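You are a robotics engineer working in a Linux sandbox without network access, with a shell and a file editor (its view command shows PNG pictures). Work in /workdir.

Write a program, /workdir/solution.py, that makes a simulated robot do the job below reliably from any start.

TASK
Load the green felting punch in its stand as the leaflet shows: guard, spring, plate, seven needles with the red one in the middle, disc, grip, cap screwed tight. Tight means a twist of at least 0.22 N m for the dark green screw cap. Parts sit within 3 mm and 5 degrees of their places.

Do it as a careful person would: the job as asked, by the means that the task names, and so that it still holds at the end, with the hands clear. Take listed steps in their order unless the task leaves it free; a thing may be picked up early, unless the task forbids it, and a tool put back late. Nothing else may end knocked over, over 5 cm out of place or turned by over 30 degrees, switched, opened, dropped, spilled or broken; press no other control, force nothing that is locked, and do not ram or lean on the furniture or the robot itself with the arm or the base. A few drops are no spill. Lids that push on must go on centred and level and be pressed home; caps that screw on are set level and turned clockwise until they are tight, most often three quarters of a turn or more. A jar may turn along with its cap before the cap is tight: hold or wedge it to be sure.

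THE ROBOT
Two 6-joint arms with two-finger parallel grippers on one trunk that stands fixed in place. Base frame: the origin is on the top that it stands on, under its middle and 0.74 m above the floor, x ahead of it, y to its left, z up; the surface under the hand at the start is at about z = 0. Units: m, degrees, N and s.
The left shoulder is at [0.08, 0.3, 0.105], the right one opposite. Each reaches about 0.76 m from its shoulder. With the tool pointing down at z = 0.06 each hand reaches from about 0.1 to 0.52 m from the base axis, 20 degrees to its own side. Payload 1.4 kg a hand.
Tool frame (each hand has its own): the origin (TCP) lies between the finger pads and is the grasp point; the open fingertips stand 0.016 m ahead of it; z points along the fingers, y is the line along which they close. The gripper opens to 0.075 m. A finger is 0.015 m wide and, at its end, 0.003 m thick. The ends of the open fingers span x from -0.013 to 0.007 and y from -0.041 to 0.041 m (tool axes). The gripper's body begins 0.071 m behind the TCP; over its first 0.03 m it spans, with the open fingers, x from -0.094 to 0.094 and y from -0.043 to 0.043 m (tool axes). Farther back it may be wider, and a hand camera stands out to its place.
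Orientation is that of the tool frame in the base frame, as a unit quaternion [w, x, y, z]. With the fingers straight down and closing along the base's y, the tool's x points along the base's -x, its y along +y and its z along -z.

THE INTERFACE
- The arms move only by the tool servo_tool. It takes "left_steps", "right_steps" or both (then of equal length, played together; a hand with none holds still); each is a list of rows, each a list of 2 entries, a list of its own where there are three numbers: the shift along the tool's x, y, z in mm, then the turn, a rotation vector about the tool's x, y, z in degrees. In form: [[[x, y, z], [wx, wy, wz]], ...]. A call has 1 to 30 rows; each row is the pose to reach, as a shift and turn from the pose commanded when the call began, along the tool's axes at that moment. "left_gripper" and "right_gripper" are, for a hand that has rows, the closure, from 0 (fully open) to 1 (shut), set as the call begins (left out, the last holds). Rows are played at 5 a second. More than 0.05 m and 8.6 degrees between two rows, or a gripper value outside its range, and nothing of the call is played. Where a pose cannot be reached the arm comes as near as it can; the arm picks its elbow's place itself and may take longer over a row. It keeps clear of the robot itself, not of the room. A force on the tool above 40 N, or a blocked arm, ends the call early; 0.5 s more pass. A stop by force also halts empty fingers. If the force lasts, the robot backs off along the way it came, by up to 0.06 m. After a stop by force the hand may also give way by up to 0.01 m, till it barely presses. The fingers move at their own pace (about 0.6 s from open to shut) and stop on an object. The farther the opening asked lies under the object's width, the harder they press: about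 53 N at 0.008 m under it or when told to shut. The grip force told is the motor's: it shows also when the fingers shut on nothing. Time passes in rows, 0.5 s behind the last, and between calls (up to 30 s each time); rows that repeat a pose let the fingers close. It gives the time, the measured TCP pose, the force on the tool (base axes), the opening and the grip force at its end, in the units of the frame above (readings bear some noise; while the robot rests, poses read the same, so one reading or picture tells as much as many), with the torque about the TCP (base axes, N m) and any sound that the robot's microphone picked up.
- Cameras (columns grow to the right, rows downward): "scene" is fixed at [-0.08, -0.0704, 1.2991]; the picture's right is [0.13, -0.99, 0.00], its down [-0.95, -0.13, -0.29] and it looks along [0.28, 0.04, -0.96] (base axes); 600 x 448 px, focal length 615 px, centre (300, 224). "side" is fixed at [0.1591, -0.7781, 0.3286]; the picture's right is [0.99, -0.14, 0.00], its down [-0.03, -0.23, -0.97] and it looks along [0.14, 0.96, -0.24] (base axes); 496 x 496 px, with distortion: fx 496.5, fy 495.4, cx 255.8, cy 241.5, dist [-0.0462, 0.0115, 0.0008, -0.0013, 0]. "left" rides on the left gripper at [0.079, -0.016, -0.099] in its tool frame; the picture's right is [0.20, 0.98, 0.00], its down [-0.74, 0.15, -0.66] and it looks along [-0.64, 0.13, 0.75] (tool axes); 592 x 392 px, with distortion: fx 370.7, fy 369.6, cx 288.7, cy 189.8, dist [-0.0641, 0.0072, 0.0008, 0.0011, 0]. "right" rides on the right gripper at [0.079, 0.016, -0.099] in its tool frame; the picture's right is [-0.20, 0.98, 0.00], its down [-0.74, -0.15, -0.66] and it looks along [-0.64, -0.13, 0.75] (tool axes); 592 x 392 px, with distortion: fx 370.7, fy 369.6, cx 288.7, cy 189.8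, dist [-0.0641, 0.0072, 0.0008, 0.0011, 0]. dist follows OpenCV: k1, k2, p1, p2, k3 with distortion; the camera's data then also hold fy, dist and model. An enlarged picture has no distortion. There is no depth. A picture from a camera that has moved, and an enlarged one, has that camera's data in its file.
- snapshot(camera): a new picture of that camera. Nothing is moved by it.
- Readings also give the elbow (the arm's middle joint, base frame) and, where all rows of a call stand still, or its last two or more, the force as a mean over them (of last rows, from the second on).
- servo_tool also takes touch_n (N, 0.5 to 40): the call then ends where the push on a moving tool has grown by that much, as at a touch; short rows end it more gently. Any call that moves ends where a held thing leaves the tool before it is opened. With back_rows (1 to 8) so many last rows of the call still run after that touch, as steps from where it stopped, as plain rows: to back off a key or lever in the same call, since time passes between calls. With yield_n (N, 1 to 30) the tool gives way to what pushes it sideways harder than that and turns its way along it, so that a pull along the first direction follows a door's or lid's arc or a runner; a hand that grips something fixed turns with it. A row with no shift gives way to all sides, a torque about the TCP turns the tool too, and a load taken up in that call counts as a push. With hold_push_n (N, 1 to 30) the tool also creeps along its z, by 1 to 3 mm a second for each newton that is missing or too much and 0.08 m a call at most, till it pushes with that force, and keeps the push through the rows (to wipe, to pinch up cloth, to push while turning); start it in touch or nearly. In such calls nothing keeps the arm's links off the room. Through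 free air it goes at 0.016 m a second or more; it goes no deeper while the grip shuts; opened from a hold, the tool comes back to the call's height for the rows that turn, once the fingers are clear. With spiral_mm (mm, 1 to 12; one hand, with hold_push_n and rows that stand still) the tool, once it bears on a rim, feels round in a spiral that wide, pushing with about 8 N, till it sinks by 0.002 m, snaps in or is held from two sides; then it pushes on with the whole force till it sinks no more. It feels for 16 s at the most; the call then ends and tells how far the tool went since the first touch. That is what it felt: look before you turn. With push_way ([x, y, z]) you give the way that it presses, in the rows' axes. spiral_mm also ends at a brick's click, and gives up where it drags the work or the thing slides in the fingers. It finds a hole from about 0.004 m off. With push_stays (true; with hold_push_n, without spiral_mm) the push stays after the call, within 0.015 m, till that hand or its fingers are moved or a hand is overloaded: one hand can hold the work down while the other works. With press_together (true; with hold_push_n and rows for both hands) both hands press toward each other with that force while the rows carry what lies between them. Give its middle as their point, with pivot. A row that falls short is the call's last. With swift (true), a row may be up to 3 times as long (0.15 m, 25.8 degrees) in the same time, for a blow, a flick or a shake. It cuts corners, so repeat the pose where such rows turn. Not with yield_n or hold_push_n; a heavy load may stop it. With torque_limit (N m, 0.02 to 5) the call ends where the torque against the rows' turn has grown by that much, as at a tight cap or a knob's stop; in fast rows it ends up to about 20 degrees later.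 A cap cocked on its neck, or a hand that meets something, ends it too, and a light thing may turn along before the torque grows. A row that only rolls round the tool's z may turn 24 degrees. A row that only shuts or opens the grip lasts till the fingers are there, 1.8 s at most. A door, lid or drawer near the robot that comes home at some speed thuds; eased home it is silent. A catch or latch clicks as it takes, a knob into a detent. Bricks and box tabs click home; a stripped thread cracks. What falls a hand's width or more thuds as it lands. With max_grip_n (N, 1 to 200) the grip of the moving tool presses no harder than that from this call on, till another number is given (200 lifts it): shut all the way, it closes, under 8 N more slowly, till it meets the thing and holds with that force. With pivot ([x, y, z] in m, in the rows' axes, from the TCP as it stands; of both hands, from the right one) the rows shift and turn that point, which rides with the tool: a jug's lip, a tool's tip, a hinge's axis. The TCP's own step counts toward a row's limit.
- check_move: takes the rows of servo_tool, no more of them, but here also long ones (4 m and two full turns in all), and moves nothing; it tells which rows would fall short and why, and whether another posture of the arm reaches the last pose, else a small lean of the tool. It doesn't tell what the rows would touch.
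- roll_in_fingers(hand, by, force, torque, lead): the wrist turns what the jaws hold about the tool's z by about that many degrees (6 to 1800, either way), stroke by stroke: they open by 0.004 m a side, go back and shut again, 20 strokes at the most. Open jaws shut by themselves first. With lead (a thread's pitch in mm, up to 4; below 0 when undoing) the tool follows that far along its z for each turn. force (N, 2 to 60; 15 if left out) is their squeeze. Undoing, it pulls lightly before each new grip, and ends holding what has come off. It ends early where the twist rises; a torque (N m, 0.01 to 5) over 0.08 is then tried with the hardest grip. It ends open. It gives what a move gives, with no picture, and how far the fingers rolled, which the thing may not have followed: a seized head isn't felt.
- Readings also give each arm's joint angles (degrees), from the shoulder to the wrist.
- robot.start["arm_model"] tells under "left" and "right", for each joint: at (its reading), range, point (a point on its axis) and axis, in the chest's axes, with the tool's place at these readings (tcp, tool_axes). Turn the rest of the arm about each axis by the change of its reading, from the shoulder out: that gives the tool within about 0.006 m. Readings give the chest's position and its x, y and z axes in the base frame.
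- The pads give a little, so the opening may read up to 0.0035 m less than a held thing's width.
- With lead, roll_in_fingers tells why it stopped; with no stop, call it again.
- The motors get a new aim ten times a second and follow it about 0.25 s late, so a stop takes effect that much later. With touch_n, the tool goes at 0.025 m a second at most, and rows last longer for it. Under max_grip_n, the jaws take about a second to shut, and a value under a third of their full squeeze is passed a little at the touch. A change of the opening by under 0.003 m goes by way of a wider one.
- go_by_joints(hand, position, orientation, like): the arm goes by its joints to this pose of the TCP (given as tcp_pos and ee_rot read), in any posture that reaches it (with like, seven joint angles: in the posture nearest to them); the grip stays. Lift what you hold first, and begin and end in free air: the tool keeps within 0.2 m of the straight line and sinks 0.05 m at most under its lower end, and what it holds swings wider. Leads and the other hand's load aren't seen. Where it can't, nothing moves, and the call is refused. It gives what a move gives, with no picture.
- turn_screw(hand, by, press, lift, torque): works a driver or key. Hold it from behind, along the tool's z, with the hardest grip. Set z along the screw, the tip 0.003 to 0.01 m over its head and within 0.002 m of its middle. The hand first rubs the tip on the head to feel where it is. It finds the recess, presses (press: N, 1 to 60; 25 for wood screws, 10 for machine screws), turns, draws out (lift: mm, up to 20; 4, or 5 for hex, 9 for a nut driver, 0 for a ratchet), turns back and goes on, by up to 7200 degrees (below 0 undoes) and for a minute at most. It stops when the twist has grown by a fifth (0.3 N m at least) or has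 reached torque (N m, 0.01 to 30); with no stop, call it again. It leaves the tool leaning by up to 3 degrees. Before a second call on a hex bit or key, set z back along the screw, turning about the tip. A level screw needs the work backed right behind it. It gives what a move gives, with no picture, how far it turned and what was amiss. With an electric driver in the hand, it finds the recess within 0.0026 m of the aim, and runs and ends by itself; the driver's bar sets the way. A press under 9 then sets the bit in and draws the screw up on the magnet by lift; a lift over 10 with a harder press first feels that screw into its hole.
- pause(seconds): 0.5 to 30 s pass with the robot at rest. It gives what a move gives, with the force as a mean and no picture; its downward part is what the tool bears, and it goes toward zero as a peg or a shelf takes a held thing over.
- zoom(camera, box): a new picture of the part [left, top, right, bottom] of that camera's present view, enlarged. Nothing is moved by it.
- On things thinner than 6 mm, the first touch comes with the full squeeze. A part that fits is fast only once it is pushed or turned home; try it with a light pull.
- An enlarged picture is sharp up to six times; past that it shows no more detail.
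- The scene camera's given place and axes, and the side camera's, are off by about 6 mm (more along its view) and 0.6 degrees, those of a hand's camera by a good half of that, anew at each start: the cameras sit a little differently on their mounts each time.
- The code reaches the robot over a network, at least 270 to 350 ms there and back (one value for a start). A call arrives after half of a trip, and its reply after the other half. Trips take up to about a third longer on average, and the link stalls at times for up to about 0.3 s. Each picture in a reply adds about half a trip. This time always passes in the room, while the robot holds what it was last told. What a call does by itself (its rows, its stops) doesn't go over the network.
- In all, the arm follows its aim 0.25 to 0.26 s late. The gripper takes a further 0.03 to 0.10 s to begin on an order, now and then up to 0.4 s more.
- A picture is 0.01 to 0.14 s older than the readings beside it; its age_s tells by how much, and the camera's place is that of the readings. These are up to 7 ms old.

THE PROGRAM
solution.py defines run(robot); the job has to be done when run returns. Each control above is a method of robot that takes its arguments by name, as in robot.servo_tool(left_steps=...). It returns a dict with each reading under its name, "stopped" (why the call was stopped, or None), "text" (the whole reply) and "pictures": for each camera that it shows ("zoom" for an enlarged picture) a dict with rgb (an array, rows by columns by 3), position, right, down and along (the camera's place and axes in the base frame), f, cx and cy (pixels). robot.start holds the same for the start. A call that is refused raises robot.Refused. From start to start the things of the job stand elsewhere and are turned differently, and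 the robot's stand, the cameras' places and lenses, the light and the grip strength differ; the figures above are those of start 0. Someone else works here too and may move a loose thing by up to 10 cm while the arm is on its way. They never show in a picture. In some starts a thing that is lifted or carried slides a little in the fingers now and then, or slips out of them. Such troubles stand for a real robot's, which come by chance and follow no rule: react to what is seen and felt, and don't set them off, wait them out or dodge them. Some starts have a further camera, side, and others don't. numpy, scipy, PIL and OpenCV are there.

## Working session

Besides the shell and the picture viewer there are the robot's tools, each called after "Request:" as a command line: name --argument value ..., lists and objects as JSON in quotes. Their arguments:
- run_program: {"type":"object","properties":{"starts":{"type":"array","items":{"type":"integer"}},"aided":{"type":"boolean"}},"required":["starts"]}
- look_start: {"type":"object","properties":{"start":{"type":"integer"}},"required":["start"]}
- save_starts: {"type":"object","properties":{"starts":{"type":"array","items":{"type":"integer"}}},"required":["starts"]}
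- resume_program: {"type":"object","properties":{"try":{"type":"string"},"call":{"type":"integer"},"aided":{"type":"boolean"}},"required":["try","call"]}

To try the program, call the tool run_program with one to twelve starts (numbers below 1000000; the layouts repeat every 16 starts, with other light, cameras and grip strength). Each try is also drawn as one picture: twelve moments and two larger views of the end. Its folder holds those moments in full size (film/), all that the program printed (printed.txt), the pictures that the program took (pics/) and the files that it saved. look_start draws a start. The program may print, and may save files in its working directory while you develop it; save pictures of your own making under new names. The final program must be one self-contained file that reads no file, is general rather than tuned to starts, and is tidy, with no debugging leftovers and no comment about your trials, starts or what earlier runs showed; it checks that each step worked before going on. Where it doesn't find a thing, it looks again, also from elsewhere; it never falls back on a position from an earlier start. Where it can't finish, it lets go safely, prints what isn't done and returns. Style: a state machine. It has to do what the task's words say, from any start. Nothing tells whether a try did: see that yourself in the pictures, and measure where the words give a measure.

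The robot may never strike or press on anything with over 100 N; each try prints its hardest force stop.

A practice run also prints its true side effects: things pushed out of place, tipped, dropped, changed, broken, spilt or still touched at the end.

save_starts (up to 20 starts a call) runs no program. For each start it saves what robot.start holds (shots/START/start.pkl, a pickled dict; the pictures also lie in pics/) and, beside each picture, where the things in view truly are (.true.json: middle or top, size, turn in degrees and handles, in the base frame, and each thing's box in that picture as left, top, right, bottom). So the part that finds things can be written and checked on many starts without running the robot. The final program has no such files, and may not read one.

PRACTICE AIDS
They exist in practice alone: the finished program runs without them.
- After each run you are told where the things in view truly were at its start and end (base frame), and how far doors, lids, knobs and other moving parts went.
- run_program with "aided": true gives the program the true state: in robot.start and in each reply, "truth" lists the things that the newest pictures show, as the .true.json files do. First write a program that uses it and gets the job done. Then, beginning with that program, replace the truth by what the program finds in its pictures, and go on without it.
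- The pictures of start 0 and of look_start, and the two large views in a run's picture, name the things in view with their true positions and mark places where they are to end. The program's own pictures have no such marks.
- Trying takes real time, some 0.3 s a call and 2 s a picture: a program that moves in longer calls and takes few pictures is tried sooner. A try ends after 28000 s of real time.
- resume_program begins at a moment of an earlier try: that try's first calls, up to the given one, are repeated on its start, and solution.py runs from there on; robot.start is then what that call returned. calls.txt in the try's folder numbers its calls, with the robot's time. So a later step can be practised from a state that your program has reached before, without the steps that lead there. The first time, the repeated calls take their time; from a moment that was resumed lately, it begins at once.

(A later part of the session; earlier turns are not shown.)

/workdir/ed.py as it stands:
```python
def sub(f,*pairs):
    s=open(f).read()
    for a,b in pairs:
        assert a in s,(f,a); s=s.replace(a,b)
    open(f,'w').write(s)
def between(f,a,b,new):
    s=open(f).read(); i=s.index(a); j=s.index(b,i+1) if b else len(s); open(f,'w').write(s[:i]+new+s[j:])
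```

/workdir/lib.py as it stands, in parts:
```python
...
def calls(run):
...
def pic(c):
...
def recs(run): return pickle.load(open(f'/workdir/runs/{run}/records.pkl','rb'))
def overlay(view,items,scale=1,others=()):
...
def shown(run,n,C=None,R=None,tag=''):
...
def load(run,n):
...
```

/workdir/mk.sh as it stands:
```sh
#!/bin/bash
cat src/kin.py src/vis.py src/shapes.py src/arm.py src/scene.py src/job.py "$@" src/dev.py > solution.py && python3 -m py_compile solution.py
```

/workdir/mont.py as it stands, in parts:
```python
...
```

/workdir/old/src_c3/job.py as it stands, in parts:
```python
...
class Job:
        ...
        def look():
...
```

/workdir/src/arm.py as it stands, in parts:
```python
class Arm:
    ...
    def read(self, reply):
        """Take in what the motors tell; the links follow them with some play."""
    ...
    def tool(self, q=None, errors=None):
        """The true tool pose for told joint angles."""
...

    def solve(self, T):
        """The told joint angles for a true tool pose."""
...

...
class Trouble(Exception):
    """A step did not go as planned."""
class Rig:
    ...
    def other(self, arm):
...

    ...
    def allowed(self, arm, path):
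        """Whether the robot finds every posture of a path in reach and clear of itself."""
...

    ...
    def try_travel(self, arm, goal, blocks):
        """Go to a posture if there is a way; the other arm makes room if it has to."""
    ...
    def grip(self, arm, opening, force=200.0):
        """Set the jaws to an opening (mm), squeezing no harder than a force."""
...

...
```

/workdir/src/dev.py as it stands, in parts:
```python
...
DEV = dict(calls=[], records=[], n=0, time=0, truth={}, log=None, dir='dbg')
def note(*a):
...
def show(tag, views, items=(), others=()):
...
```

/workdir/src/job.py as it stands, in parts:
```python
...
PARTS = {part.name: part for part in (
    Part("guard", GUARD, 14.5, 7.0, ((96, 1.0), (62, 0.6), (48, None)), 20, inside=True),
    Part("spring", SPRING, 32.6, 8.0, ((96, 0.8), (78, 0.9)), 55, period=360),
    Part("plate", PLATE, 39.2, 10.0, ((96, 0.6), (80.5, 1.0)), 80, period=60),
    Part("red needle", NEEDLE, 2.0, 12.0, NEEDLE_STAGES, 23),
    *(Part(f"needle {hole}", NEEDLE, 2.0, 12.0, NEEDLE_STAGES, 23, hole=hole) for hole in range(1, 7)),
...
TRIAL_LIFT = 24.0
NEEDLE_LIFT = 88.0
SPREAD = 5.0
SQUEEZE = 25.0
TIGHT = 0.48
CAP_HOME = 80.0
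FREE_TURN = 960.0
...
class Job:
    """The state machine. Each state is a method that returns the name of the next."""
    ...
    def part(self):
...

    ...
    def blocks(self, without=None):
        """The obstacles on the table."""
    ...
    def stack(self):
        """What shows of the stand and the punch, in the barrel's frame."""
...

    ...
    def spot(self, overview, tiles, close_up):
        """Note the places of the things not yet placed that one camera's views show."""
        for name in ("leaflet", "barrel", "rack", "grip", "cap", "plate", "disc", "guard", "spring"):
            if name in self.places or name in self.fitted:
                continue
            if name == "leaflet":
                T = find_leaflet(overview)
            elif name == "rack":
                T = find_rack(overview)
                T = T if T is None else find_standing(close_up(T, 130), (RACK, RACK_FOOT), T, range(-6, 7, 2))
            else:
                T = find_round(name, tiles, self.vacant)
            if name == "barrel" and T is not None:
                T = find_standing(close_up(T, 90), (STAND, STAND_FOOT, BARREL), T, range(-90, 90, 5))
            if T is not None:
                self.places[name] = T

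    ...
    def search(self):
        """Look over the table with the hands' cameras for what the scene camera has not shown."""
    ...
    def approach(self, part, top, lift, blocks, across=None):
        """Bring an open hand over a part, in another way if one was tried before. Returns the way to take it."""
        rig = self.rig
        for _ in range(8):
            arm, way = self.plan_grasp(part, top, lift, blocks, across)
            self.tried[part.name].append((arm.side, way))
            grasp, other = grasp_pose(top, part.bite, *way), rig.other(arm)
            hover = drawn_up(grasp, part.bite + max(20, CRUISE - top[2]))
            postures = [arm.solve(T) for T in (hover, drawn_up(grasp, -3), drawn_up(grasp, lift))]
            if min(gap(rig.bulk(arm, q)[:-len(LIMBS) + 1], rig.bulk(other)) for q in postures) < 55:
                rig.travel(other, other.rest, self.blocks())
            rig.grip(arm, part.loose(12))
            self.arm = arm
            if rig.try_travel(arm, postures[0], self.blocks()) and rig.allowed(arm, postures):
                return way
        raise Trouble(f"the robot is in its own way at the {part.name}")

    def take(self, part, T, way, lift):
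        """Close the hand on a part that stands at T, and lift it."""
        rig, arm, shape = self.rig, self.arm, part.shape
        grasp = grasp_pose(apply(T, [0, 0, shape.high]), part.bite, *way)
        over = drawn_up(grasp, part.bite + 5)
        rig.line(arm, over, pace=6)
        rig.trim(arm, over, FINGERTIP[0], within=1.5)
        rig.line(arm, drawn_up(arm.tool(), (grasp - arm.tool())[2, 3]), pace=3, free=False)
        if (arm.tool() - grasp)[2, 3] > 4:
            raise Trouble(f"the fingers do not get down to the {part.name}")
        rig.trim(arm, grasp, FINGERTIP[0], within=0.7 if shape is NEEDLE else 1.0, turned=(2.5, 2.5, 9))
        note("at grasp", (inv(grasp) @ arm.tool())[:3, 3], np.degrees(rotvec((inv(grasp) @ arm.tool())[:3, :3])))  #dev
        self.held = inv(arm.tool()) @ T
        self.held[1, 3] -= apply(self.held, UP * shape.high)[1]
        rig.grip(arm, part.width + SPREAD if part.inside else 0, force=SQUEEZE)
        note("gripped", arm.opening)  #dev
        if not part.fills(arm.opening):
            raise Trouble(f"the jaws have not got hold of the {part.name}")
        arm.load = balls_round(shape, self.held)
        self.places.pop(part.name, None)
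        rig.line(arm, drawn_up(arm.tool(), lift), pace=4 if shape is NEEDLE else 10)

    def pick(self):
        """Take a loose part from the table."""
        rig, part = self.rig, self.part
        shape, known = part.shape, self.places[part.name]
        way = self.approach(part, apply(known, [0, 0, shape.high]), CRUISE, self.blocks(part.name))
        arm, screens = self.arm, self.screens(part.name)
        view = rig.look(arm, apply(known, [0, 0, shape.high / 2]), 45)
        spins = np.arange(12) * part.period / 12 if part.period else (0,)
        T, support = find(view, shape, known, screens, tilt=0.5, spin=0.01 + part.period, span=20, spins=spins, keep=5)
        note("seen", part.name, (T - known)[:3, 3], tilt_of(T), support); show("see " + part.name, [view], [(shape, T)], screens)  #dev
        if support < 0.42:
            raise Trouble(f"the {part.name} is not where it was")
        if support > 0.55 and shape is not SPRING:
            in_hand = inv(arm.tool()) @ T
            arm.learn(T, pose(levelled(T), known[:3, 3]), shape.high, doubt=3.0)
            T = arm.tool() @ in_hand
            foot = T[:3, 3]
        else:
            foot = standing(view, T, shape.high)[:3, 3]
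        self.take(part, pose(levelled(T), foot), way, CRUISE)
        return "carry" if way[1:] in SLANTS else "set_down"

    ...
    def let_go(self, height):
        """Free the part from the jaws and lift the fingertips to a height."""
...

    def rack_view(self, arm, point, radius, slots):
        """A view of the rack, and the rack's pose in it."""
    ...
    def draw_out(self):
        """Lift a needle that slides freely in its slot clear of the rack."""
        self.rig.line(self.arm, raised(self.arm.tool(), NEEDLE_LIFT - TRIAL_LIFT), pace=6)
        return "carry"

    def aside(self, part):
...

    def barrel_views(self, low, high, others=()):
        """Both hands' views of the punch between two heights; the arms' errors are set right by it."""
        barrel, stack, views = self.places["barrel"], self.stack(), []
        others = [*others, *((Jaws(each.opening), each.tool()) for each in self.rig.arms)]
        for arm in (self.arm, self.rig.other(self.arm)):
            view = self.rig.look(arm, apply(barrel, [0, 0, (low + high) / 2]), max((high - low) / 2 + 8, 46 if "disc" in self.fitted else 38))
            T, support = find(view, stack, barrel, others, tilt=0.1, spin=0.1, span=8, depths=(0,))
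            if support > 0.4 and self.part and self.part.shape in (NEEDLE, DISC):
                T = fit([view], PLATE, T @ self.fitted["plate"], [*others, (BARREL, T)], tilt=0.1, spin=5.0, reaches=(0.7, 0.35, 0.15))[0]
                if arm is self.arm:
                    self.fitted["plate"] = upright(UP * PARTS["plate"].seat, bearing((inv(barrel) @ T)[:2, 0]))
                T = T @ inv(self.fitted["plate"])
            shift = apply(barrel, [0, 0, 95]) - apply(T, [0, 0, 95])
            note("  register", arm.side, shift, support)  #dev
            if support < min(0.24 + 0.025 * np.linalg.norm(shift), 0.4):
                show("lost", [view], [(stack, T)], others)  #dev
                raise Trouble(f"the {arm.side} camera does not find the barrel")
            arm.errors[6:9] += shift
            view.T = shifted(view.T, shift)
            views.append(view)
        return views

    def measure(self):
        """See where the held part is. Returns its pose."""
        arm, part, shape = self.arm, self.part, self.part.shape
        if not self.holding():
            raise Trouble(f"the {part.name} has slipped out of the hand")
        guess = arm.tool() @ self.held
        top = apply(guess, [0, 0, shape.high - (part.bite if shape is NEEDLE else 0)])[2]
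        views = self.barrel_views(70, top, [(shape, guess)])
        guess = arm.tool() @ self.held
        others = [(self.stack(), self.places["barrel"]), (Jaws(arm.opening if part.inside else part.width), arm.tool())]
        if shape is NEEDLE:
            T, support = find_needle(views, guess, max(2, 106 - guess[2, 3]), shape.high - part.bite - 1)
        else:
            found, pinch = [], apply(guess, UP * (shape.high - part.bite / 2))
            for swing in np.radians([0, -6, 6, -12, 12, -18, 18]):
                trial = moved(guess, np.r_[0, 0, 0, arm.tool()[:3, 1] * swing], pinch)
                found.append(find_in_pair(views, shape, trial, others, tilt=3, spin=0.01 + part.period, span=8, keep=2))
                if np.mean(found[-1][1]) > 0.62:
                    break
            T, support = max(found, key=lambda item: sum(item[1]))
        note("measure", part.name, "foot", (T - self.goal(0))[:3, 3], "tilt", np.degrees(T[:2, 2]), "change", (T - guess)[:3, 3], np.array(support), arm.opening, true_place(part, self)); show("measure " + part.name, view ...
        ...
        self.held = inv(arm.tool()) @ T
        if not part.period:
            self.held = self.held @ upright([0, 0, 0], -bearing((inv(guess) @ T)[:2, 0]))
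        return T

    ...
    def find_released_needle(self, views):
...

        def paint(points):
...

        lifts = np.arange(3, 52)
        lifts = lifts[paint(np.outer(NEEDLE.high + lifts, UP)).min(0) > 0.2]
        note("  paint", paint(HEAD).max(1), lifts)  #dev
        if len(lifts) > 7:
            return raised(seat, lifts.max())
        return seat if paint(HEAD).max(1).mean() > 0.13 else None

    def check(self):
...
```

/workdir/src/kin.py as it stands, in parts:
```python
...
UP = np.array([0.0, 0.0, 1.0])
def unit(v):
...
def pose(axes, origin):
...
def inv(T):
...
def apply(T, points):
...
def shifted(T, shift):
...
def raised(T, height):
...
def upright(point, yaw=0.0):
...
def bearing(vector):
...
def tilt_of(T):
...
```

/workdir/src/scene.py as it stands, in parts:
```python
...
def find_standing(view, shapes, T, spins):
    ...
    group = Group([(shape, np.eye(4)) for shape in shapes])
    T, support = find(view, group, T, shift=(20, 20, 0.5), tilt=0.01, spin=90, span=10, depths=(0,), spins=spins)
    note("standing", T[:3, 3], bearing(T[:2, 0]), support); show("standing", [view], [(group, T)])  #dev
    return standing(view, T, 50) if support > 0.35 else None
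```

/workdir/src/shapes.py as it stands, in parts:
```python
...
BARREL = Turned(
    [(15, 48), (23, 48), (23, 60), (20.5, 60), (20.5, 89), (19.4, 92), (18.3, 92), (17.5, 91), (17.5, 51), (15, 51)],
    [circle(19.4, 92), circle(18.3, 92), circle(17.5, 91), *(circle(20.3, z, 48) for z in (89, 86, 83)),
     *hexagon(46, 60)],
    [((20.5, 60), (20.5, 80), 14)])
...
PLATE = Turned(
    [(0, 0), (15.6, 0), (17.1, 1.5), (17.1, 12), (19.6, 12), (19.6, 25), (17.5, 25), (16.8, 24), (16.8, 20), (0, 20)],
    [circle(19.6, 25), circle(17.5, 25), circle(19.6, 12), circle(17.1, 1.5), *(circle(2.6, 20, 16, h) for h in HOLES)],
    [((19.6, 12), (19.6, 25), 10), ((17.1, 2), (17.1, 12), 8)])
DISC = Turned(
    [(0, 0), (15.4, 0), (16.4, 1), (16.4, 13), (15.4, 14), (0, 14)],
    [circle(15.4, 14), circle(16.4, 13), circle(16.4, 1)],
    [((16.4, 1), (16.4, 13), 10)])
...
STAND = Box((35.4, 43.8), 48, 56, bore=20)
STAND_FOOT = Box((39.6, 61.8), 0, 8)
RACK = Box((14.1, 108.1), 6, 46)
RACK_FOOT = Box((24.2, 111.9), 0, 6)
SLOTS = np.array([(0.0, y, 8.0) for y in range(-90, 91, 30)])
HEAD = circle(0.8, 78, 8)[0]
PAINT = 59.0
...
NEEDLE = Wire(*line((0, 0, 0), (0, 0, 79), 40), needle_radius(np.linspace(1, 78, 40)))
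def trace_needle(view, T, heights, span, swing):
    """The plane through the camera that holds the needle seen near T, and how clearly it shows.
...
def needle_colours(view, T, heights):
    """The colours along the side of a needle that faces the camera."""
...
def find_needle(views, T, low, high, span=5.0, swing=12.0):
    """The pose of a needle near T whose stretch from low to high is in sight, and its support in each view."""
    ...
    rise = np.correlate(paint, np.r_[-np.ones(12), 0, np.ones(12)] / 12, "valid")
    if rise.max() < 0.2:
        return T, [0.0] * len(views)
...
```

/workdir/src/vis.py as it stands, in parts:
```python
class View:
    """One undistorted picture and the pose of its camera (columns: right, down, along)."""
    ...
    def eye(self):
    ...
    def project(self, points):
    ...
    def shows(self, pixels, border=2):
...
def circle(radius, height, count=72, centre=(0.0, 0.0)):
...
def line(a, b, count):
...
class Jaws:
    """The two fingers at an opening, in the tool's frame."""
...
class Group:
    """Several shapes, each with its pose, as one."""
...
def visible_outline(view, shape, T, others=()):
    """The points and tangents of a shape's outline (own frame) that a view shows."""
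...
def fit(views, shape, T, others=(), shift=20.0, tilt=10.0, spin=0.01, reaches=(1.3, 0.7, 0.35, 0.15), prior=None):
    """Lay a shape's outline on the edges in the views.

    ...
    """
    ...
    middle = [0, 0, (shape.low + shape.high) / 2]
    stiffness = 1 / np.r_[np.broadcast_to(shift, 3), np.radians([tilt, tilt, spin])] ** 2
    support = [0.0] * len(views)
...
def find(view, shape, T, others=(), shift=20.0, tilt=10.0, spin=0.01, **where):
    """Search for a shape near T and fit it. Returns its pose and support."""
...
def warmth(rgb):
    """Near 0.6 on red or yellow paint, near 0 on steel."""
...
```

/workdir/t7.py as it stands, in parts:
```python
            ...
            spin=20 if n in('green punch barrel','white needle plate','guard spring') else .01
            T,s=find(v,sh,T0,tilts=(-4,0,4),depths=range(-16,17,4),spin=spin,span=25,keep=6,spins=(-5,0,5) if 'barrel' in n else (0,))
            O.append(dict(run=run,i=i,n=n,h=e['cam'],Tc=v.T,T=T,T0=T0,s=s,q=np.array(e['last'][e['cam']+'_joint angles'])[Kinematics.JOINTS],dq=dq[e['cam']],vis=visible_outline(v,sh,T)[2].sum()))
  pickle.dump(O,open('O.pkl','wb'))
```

View /workdir/v/m.png

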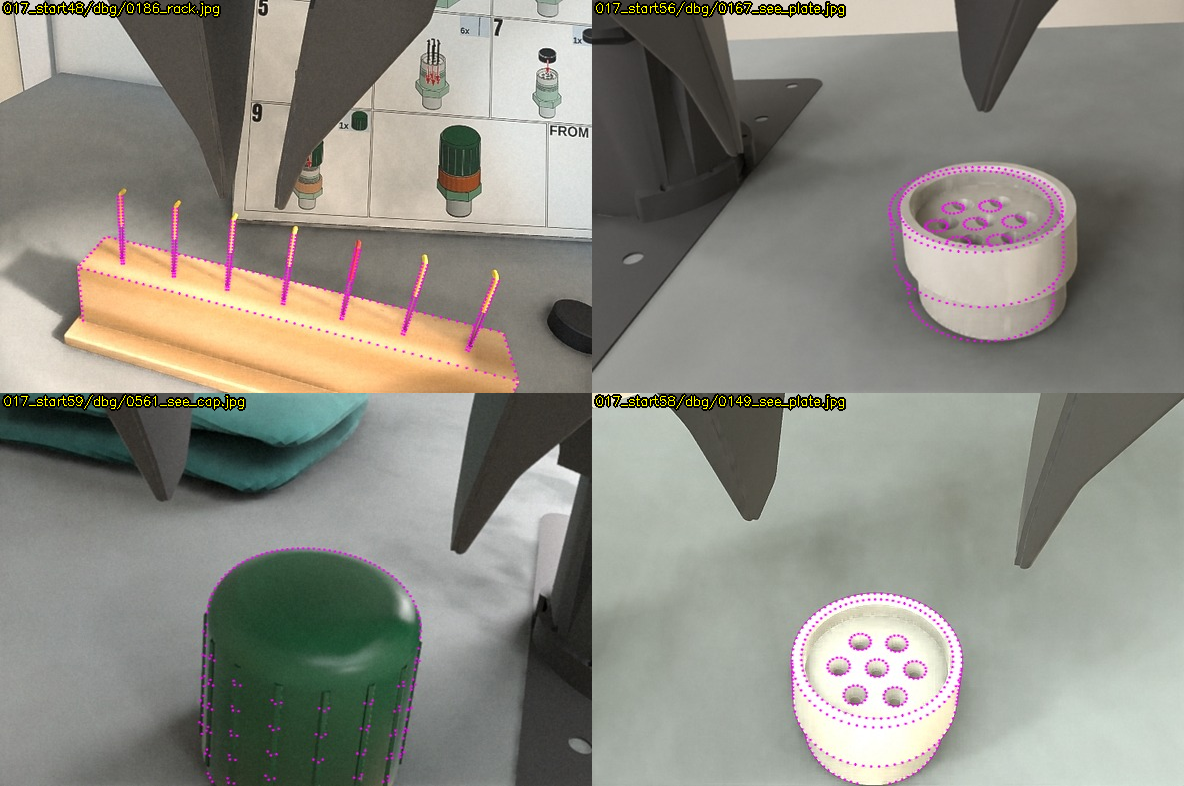

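```bash
cd /workdir && for r in runs/017_* runs/014_*; do grep -m1 "standing" $r/notes.txt | sed "s|^|${r:5} |"; done; cat > t.py <<'E'
from lib import *
st,C=calls('017_start56'); v=View(pic(C[22]))
vs,P=shown('017_start56',22,C)
g=Group([(s,np.eye(4)) for s in (STAND,STAND_FOOT,BARREL)])
T=upright([274,-89,0]); ims=[overlay(v,[(g,P[0])],1.3)]
for t in search(v,g,T,span=10,depths=(0,),spins=range(-90,90,5),keep=5):
    F,s=fit([v],g,t,(),(20,20,.5),.01,90,prior=pose(T[:3,:3],t[:3,3])); print(t[:3,3],bearing(t[:2,0]),F[:3,3],bearing(F[:2,0]),s)
F,s=fit([v],g,upright([273,-88,0]),(),(20,20,.5),.01,90); print(F[:3,3],bearing(F[:2,0]),s); ims.append(overlay(v,[(g,F)],1.3))
cv2.imwrite('v/m.png',np.hstack(ims))
E
python3 t.py
```

```text
017_start44 [22] standing [262.86 -61.76   0.49] -0.12 0.79
017_start45 [22] standing [208.9  -29.48   0.76] -0.51 0.67
017_start46 [22] standing [264.41 -74.05   0.54] -0.4 0.66
017_start47 [22] standing [266.31 -81.94   0.65] 0.23 0.72
017_start48 [22] standing [267.11 -65.    -0.21] 0.45 0.77
017_start49 [22] standing [260.72  17.66   0.09] -2.7 0.5
017_start50 [22] standing [264.31 -82.12  -0.77] -1.26 0.72
017_start52 [22] standing [ 272.67 -130.29    0.32] 2.01 0.58
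017_start56 [22] standing [273.32 -88.24  -0.26] -4.21 0.4
017_start57 [22] standing [211.67 -27.61  -0.51] -0.19 0.78
017_start58 [22] standing [ 223.25 -129.17   -0.19] 0.38 0.82
017_start59 [22] standing [266.83 -91.28  -0.61] -0.12 0.73
014_start32 [26] standing [267.91 -74.7    0.02] -0.77 0.75
014_start33 [26] standing [269.19  16.83   0.13] -0.4 0.82
014_start34 [26] standing [283.57 -62.31   0.32] 0.12 0.58
014_start35 [26] standing [259.66 -90.8    0.09] -0.09 0.81
014_start36 [26] standing [ 269.47 -131.64    0.2 ] 0.02 0.75
014_start37 [26] standing [252.58 -77.48  -0.02] -0.01 0.74
014_start38 [26] standing [214.7  -23.53  -0.43] -0.43 0.78
014_start39 [26] standing [262.6  -78.34  -0.23] 0.71 0.76
014_start40 [26] standing [262.39 -89.89  -0.44] 0.73 0.6
014_start41 [26] standing [226.82 -41.63  -0.32] 1.31 0.62
014_start42 [26] standing [ 210.68 -130.73   -0.09] -0.83 0.77
014_start43 [26] standing [259.62 -84.22  -0.84] -0.25 0.84
[274.41 -88.35   0.02] 0.009815214057153326 [274.5  -88.67   0.11] 0.3981461481257456 [0.39493972063064575]
[273.25 -88.08  -0.24] -4.993721682083671 [273.32 -88.24  -0.26] -4.205128063414074 [0.3960685133934021]
[274.52 -88.87   0.09] 5.004460421834043 [274.25 -88.76   0.22] 3.3879928082027955 [0.38732075691223145]
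[274. -89.   0.] -9.999999999999998 [273.84 -89.     0.08] -9.725317497254132 [0.34274569153785706]
[273.59 -89.65  -0.02] 9.990172389856175 [273.72 -89.14  -0.  ] 10.444859536754928 [0.36356040835380554]
[273.24 -88.25   0.  ] 0.31711790331756584 [0.5018218159675598]
```

View /workdir/v/m.png

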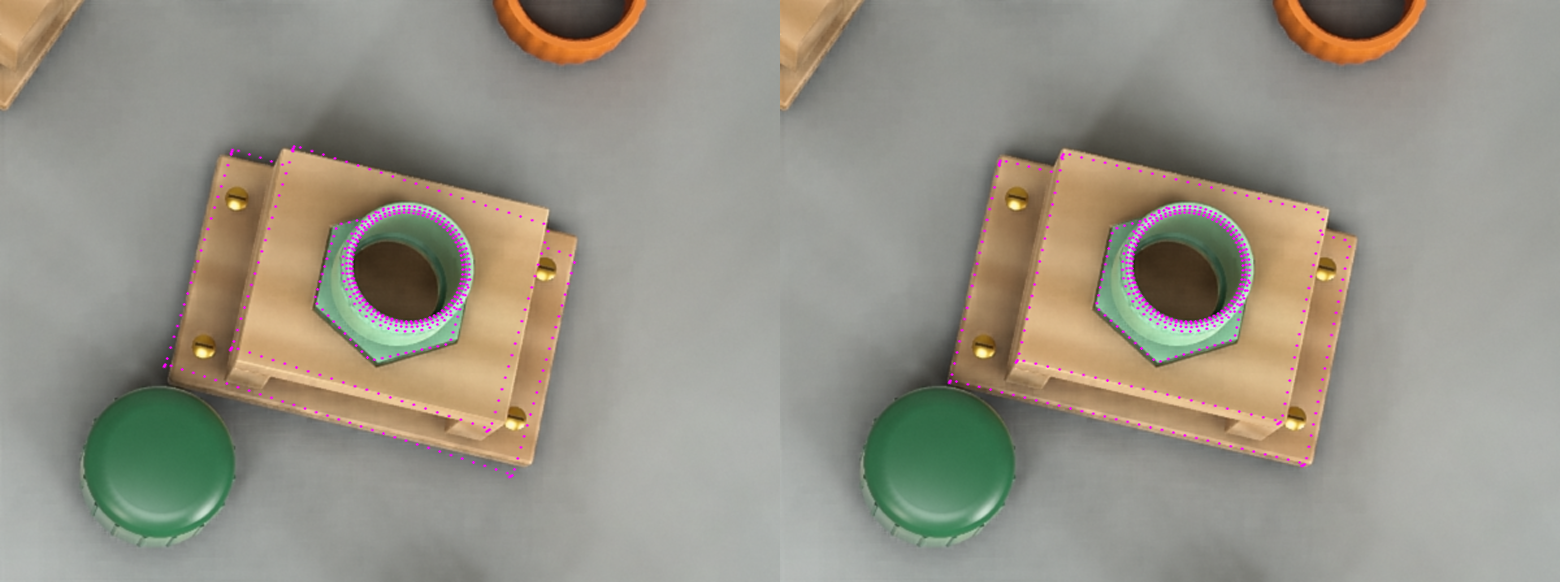

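```bash
cd /workdir && cat > t.py <<'E'
from lib import *
g=Group([(s,np.eye(4)) for s in (STAND,STAND_FOOT,BARREL)]); r=Group([(s,np.eye(4)) for s in (RACK,RACK_FOOT)])
for run in sorted(os.listdir('runs')):
    if run[:3] not in('014','017'): continue
    st,C=calls(run); R=recs(run); ns=[x['n'] for x in R if x['kind']=='show' and x['tag']=='standing'][:2]; out=[]
    for n,sh,sp in zip(ns,(g,r),(range(-90,90,4),range(-6,7,2))):
        vs,P=shown(run,n,C,R,'standing'); t=time.time()
        T,s=find(vs[0],sh,upright(P[0][:3,3]*[1,1,0]+[2,-2,0],1 if sh is g else bearing(P[0][:2,0])+1),shift=30,tilt=.01,spin=90,span=10,depths=(-24,0,24),spins=sp)
        out+=[T[2,3],bearing(T[:2,0])-(0 if sh is g else bearing(P[0][:2,0])),s,time.time()-t]
    print(run,np.array(out))
E
python3 t.py &
cat > t2.py <<'E'
from lib import *
rows=[]
for run in sorted(os.listdir('runs')):
    if run[:3] not in('014','017'): continue
    st,C=calls(run); R=recs(run)
    for x in R:
        if x['kind']=='show' and x['tag']=='rack' and C[x['n']-1][0]!='servo_tool':
            vs,P=shown(run,x['n'],C,R,'rack'); v,T=vs[0],P[0]; tr=C[x['n']][2]['truth']; rk=[t for t in tr if 'rack' in t['name']]
            if not rk: continue
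            Tt=upright(np.array(rk[0]['centre'])*[1000,1000,0],rk[0]['yaw']+90); nd=np.array([t['centre'] for t in tr if 'topped' in t['name']]).reshape(-1,3)*1000
            for k,s in enumerate(SLOTS):
                N=T@upright(s)
                if not v.shows(v.project(apply(N,[[0,0,38],[0,0,80]]))).all(): continue
                there=len(nd) and np.linalg.norm(nd[:,:2]-apply(Tt,s)[:2],axis=1).min()<6
                rows.append((run,x['n'],k,there,pic(C[x['n']]) if 0 else None,v,N))
pickle.dump([(a,b,c,d,N) for a,b,c,d,e,v,N in rows],open('RK.pkl','wb'))
out=[]
for run,n,k,there,_,v,N in rows:
    pl,sup=trace_needle(v,N,np.arange(40,75),3,5); F,s=find_needle([v],N,40,75,span=3,swing=5)
    F=F@upright(UP*(N-F)[2,3]); h=np.arange(PAINT-22,77,.25); w=np.clip(warmth(needle_colours(v,F,h)),0,.6)
    rise=np.correlate(w,np.r_[-np.ones(12),0,np.ones(12)]/12,'valid'); out.append((there,sup,rise.max(),np.median(w[h>61]),h[12+rise.argmax()]))
out=np.array(out,float)
for t in (0,1): print(t,(out[:,0]==t).sum()); print(np.percentile(out[out[:,0]==t][:,1:],[0,1,3,50,97,99,100],axis=0).T)
for r,o in zip(rows,out):
    if (o[0] and (o[1]<.4 or o[2]<.2)) or (not o[0] and o[1]>.25): print(r[:3],o)
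E
python3 t2.py > t2.out; wait; cat t2.out
```

```text
014_start32 [ 1.02 -0.78  0.75  0.74 21.56  0.03  0.85  0.14]
014_start33 [ 0.81 -0.41  0.84  0.73 -2.43  0.02  0.83  0.15]
014_start34 [10.54  0.93  0.64  0.79 14.02 -0.05  0.82  0.15]
014_start35 [ 2.68 -0.02  0.8   0.74 -1.49 -0.    0.82  0.13]
014_start36 [ 1.81 -0.03  0.76  0.74 20.56  0.39  0.77  0.16]
014_start37 [ 0.23 -0.02  0.74  0.73 -2.61  0.01  0.8   0.13]
014_start38 [-2.98 -0.51  0.77  0.73  1.34  0.01  0.76  0.14]
014_start39 [-0.46  0.71  0.76  0.72  3.35 -0.34  0.72  0.16]
014_start40 [-11.42   0.04   0.73   0.76 -13.61  -0.2    0.76   0.17]
014_start41 [-5.59  1.12  0.64  0.75 -7.27 -0.79  0.71  0.15]
014_start42 [ 0.94 -0.81  0.77  0.8  -0.53 -0.01  0.86  0.18]
014_start43 [-3.02 -0.25  0.85  0.76 -6.22  0.01  0.92  0.15]
017_start44 [ 4.15 -0.1   0.82  0.76  2.35 -0.01  0.79  0.15]
017_start45 [ 7.27 -0.6   0.75  0.79 25.27  0.59  0.61  0.15]
017_start46 [ 4.55 -0.52  0.73  0.76 26.31 -0.08  0.71  0.17]
017_start47 [5.08 0.19 0.8  0.77 4.34 0.   0.92 0.16]
017_start48 [-1.79  0.36  0.75  0.8  -2.04 -0.    0.89  0.18]
017_start49 [-18.51  -0.33   0.82   0.77 -22.    -0.05   0.88   0.16]
017_start50 [-8.83 -0.6   0.84  0.77  8.82  0.04  0.78  0.14]
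017_start52 [14.55 -0.08  0.76  0.71 12.78  0.75  0.81  0.13]
017_start56 [18.53  0.46  0.71  0.71 18.13 -0.14  0.78  0.16]
017_start57 [-5.88 -0.23  0.75  0.71 -3.81 -0.04  0.76  0.16]
017_start58 [-2.67  0.4   0.83  0.72 -2.68  0.09  0.77  0.16]
017_start59 [-4.05 -0.06  0.7   0.72 -5.51  0.22  0.77  0.14]
0 158
[[ 0.05  0.06  0.07  0.12  0.16  0.2   0.22]
 [-0.   -0.    0.    0.    0.04  0.04  0.05]
 [ 0.    0.    0.    0.    0.05  0.06  0.07]
 [40.   40.   40.   60.38 73.75 73.75 73.75]]
1 366
[[ 0.52  0.55  0.56  0.74  0.81  0.82  0.83]
 [ 0.14  0.24  0.27  0.39  0.5   0.53  0.55]
 [ 0.39  0.43  0.47  0.6   0.6   0.6   0.6 ]
 [55.5  57.08 58.   59.75 60.25 60.5  60.5 ]]
('017_start48', 186, 3) [ 1.    0.69  0.19  0.42 60.  ]
('017_start48', 186, 4) [ 1.    0.69  0.14  0.4  59.  ]
```

```bash
cd /workdir && python3 - <<'E'
from ed import *
sub('src/scene.py',("shift=(20, 20, 0.5), tilt=0.01, spin=90, span=10, depths=(0,), spins=spins)","shift=30, tilt=0.01, spin=90, span=10, depths=(-24, 0, 24), spins=spins)"),
 ("if support > 0.35 else None\n","if support > 0.4 else None\n"))
sub('src/shapes.py',("if rise.max() < 0.2:","if rise.max() < 0.08:"))
sub('src/vis.py',("np.r_[np.broadcast_to(shift, 3), np.radians","np.r_[[shift] * 3, np.radians"))
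sub('src/job.py',("T, range(-90, 90, 5))","T, range(-90, 90, 4))"),
("""        if not part.period:
            self.held = self.held @ upright([0, 0, 0], -bearing((inv(guess) @ T)[:2, 0]))
""","""        if shape is not PLATE:
            self.turn += bearing((inv(guess) @ T)[:2, 0])
"""),
("""        lifts = np.arange(3, 52)
        lifts = lifts[paint(np.outer(NEEDLE.high + lifts, UP)).min(0) > 0.2]
        note("  paint", paint(HEAD).max(1), lifts)  #dev
        if len(lifts) > 7:
            return raised(seat, lifts.max())
        return seat if paint(HEAD).max(1).mean() > 0.13 else None
""","""        lifts = np.arange(1, 52)
        painted = paint(np.outer(NEEDLE.high + lifts, UP)).min(0) > 0.2
        note("  paint", paint(HEAD).max(1), lifts[painted])  #dev
        if paint(HEAD).max(1).mean() > 0.13:
            return raised(seat, painted.argmin()) if painted[:5].all() else seat
        return raised(seat, lifts[painted].max()) if painted.sum() > 12 else None
"""),
("span=20, spins=spins, keep=5)","span=25,\n                          depths=range(-15, 16, 5), spins=spins, keep=5)"),
("""            if rig.try_travel(arm, postures[0], self.blocks()) and rig.allowed(arm, postures):
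""","""            postures += [arm.solve(shifted(grasp, off)) for off in circle(8, -5, 6)[0]]
            if rig.try_travel(arm, postures[0], self.blocks()) and rig.allowed(arm, postures):
"""))
E
grep -n "shift=" src/*.py | head -20; cat > t.py <<'E'
from lib import *
# visible outline of the stack in the holding camera, and the shift along the ray, in needle measurements
for run in sorted(os.listdir('runs')):
    if run[:3] not in('017',): continue
    st,C=calls(run); R=recs(run); L=open(f'runs/{run}/notes.txt').read().split('\n')
    for x in R:
        if x['kind']=='show' and 'measure' in x['tag'] and 'needle' in x['tag']:
            n=x['n']; j=load(run,n-1); vs,P=shown(run,n,C,R,'measure'); l=[l for l in L if l.startswith(f'[{n-1}]') and 'register' in l][0]
            sh=np.array(l.split('[')[2].split(']')[0].split(),float); v=vs[0]; v.T=shifted(v.T,-sh)
            p,_=visible_outline(v,j.stack(),j.places['barrel']); ray=unit(apply(j.places['barrel'],UP*95)-v.eye)
            if len(p)<260 or np.linalg.norm(sh)>3: print(run,n,len(p),round(sh@ray,1),round(np.linalg.norm(sh-ray*(sh@ray)),1),l.split(']')[-1],round(180-tilt_of(j.arm.tool())))
E
python3 t.py
```

```text
src/job.py:595:                             shift=1, tilt=2, spin=0.01 + part.period)
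src/scene.py:132:    T, support = find(view, group, T, shift=30, tilt=0.01, spin=90, span=10, depths=(-24, 0, 24), spins=spins)
src/vis.py:255:def fit(views, shape, T, others=(), shift=20.0, tilt=10.0, spin=0.01, reaches=(1.3, 0.7, 0.35, 0.15), prior=None):
src/vis.py:334:def find(view, shape, T, others=(), shift=20.0, tilt=10.0, spin=0.01, **where):
017_start44 208 140 0.5 1.4  0.83 26
017_start44 248 85 0.9 0.5  0.78 25
017_start44 251 219 -0.3 0.5  0.82 25
017_start44 281 142 0.2 0.7  0.77 25
017_start44 322 237 0.1 0.5  0.82 25
017_start45 211 145 0.4 0.1  0.72 20
017_start45 215 259 -0.3 0.4  0.79 20
017_start45 249 193 0.1 0.3  0.74 20
017_start45 361 185 -0.4 0.3  0.74 20
017_start45 399 88 -0.3 0.4  0.67 20
017_start45 402 204 0.6 0.2  0.75 20
017_start45 436 100 -0.9 0.5  0.7 20
017_start45 440 184 0.8 0.4  0.74 20
017_start47 203 130 0.4 0.2  0.74 25
017_start47 207 244 0.4 0.1  0.78 25
017_start47 245 102 0.6 2.2  0.75 20
017_start47 252 225 -0.4 0.2  0.79 20
017_start47 285 32 32.9 4.5  0.45 25
017_start48 210 165 -0.2 1.8  0.72 24
017_start48 259 51 1.2 0.2  0.77 25
017_start48 269 174 -0.9 0.4  0.77 25
017_start48 302 114 0.9 0.6  0.77 25
017_start48 306 251 -0.5 0.3  0.77 25
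017_start48 340 203 0.2 0.4  0.83 25
017_start49 206 174 0.3 0.2  0.81 20
017_start50 192 98 -0.2 0.5  0.82 25
017_start50 196 228 0.5 0.4  0.86 25
017_start57 203 246 -1.3 0.5  0.88 20
017_start57 240 126 0.0 0.4  0.86 21
017_start57 244 256 0.1 0.5  0.85 21
017_start57 249 232 -0.0 0.2  0.86 21
017_start57 282 125 0.3 0.5  0.82 20
017_start57 285 257 0.4 0.6  0.83 20
017_start57 288 243 -0.4 0.3  0.85 20
017_start57 322 250 0.2 0.6  0.8 20
017_start59 214 109 1.3 1.2  0.86 25
017_start59 219 250 -0.2 0.4  0.82 25
017_start59 256 258 0.6 0.5  0.8 20
017_start59 298 101 -0.4 0.4  0.78 25
017_start59 301 213 0.0 0.3  0.79 25
017_start59 336 123 0.1 1.7  0.81 25
017_start59 340 223 -0.3 0.6  0.82 25
017_start59 374 187 0.2 0.9  0.82 25
017_start59 411 208 0.2 0.6  0.8 25
017_start59 458 194 -0.2 0.7  0.81 25
```

```bash
cd /workdir && python3 - <<'E'
from ed import *
between('src/job.py','    def barrel_views(','    def measure(','''    def register(self, arm, view, others):
        """Set an arm's errors right by the sight of the punch, if enough of that is in the picture."""
        barrel, stack = self.places["barrel"], self.stack()
        if len(visible_outline(view, stack, barrel, others)[0]) < 60:
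            return
        T, support = find(view, stack, barrel, others, tilt=0.1, spin=0.1, span=8, depths=(0,))
        if support > 0.4 and self.part and self.part.shape in (NEEDLE, DISC):
            T = fit([view], PLATE, T @ self.fitted["plate"], [*others, (BARREL, T)], tilt=0.1, spin=5.0,
                    reaches=(0.7, 0.35, 0.15))[0]
            if arm is self.arm:
                self.fitted["plate"] = upright(UP * PARTS["plate"].seat, bearing((inv(barrel) @ T)[:2, 0]))
            T = T @ inv(self.fitted["plate"])
        shift = apply(barrel, UP * 95) - apply(T, UP * 95)
        note("  register", arm.side, shift, support)  #dev
        if support < min(0.24 + 0.025 * np.linalg.norm(shift), 0.5):
            show("lost", [view], [(stack, T)], others)  #dev
            raise Trouble(f"the {arm.side} camera does not find the barrel")
        arm.errors[6:9] += shift
        view.T = shifted(view.T, shift)

    def barrel_views(self, low, high, others=()):
        """Both hands' views of the punch between two heights, the working hand's first."""
        others, views = [*others, *((Jaws(arm.opening), arm.tool()) for arm in self.rig.arms)], []
        radius = max((high - low) / 2 + 8, 46 if "disc" in self.fitted else 38)
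        for arm in (self.arm, self.rig.other(self.arm)):
            views.append(self.rig.look(arm, apply(self.places["barrel"], UP * (low + high) / 2), radius))
            self.register(arm, views[-1], others)
        return views

''')
sub('src/job.py',("if part.inside else 0, force=SQUEEZE)","if part.inside else 0, force=LIGHT_SQUEEZE if shape is NEEDLE else SQUEEZE)"),
("SQUEEZE = 25.0\n","SQUEEZE = 25.0\nLIGHT_SQUEEZE = 3.0\n"),
("""NEEDLE_LIFT - TRIAL_LIFT), pace=6)
""","""NEEDLE_LIFT - TRIAL_LIFT), pace=6)
        self.rig.grip(self.arm, 0, force=SQUEEZE)
"""))
E
cat > exp/draws.py <<'E'

import os
_S=int(os.getcwd().split('start')[-1]); LIGHT_SQUEEZE=[25.,4.,2.,1.][_S%4]
def _rk():
    tr=DEV['last'].get('truth') or []; r=[t for t in tr if 'rack' in t['name']]
    return np.r_[np.array(r[0]['centre'])*1000,r[0]['yaw'],r[0]['tilt']] if r else np.zeros(5)
def _nd():
    tr=[t for t in DEV['last'].get('truth') or [] if 'topped' in t['name']]
    t=max(tr,key=lambda t:t['centre'][2]); return t['tilt'],t['foot_top_z']
def _choose(self):
    if not self.fitted: self.fitted.update(guard=np.eye(4),spring=np.eye(4),plate=upright(UP*80))
    if self.part.shape is not NEEDLE: return None
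    return "read_rack" if self.needles is None else "draw"
def _draw(self):
    part, rack = self.part, self.places["rack"]; rig=self.rig
    slot=list(self.needles)[0]; top = apply(rack, SLOTS[slot] + UP * NEEDLE.high)
    way = self.approach(part, top, NEEDLE_LIFT, self.blocks("rack"), bearing(rack[:2, 0])); arm = self.arm
    view, rack = self.rack_view(arm, top - UP * 35, 55, self.needles)
    T, (support,) = find_needle([view], rack @ upright(SLOTS[slot]), 40, 75, span=3, swing=5)
    del self.needles[slot]; r0=_rk()
    self.take(part, upright(apply(T, [0, 0, 45]) - UP * 45), way, 0.01); r1=_rk(); w=arm.opening,DEV['last'][arm.side+'_grasp_force']
    stress=[(0,0),(-3,0),(0,0),(3,0),(0,3),(-3,0),(0,0)][slot]; T0=arm.tool()
    rig.line(arm,shifted(T0,rack[:3,:2]@stress+UP*16),pace=4); dev=(arm.tool()-T0)[:3,3]; rig.look(arm,top,60); r2=_rk(); n2=_nd()
    rig.line(arm,raised(arm.tool(),30),pace=4); rig.look(arm,top,60); r3=_rk(); n3=_nd()
    rig.grip(arm,0,force=25); w2=arm.opening,DEV['last'][arm.side+'_grasp_force']
    note('DRAW',LIGHT_SQUEEZE,slot,stress,'grip',r1-r0,'lift',r2-r0,'out',r3-r0,'dev',dev.round(1),n2,n3,_nd(),w,w2)
    if r3[2]-r0[2]>4: rig.line(arm,raised(arm.tool(),r0[2]-r3[2]),pace=4,free=False); self.let_go(130); self.fitted[part.name]=np.eye(4); self.places['rack']=upright(self.places['rack'][:3,3]+(_rk()-r0)[:3],bearing(self.places['rack'][:2,0])+(_rk()-r0)[3]); return 'choose'
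    rig.line(arm,shifted(arm.tool(),rack[:3,0]*45+UP*10),pace=8); self.let_go(150); self.fitted[part.name]=np.eye(4)
    self.places['rack']=upright(self.places['rack'][:3,3]+(_rk()-r0)[:3],bearing(self.places['rack'][:2,0])+(_rk()-r0)[3])
    return 'choose'
Job.choose=_choose; Job.draw=_draw; Job.recover=lambda s:None
E
./mk.sh exp/draws.py
```

```text
(no output)
```

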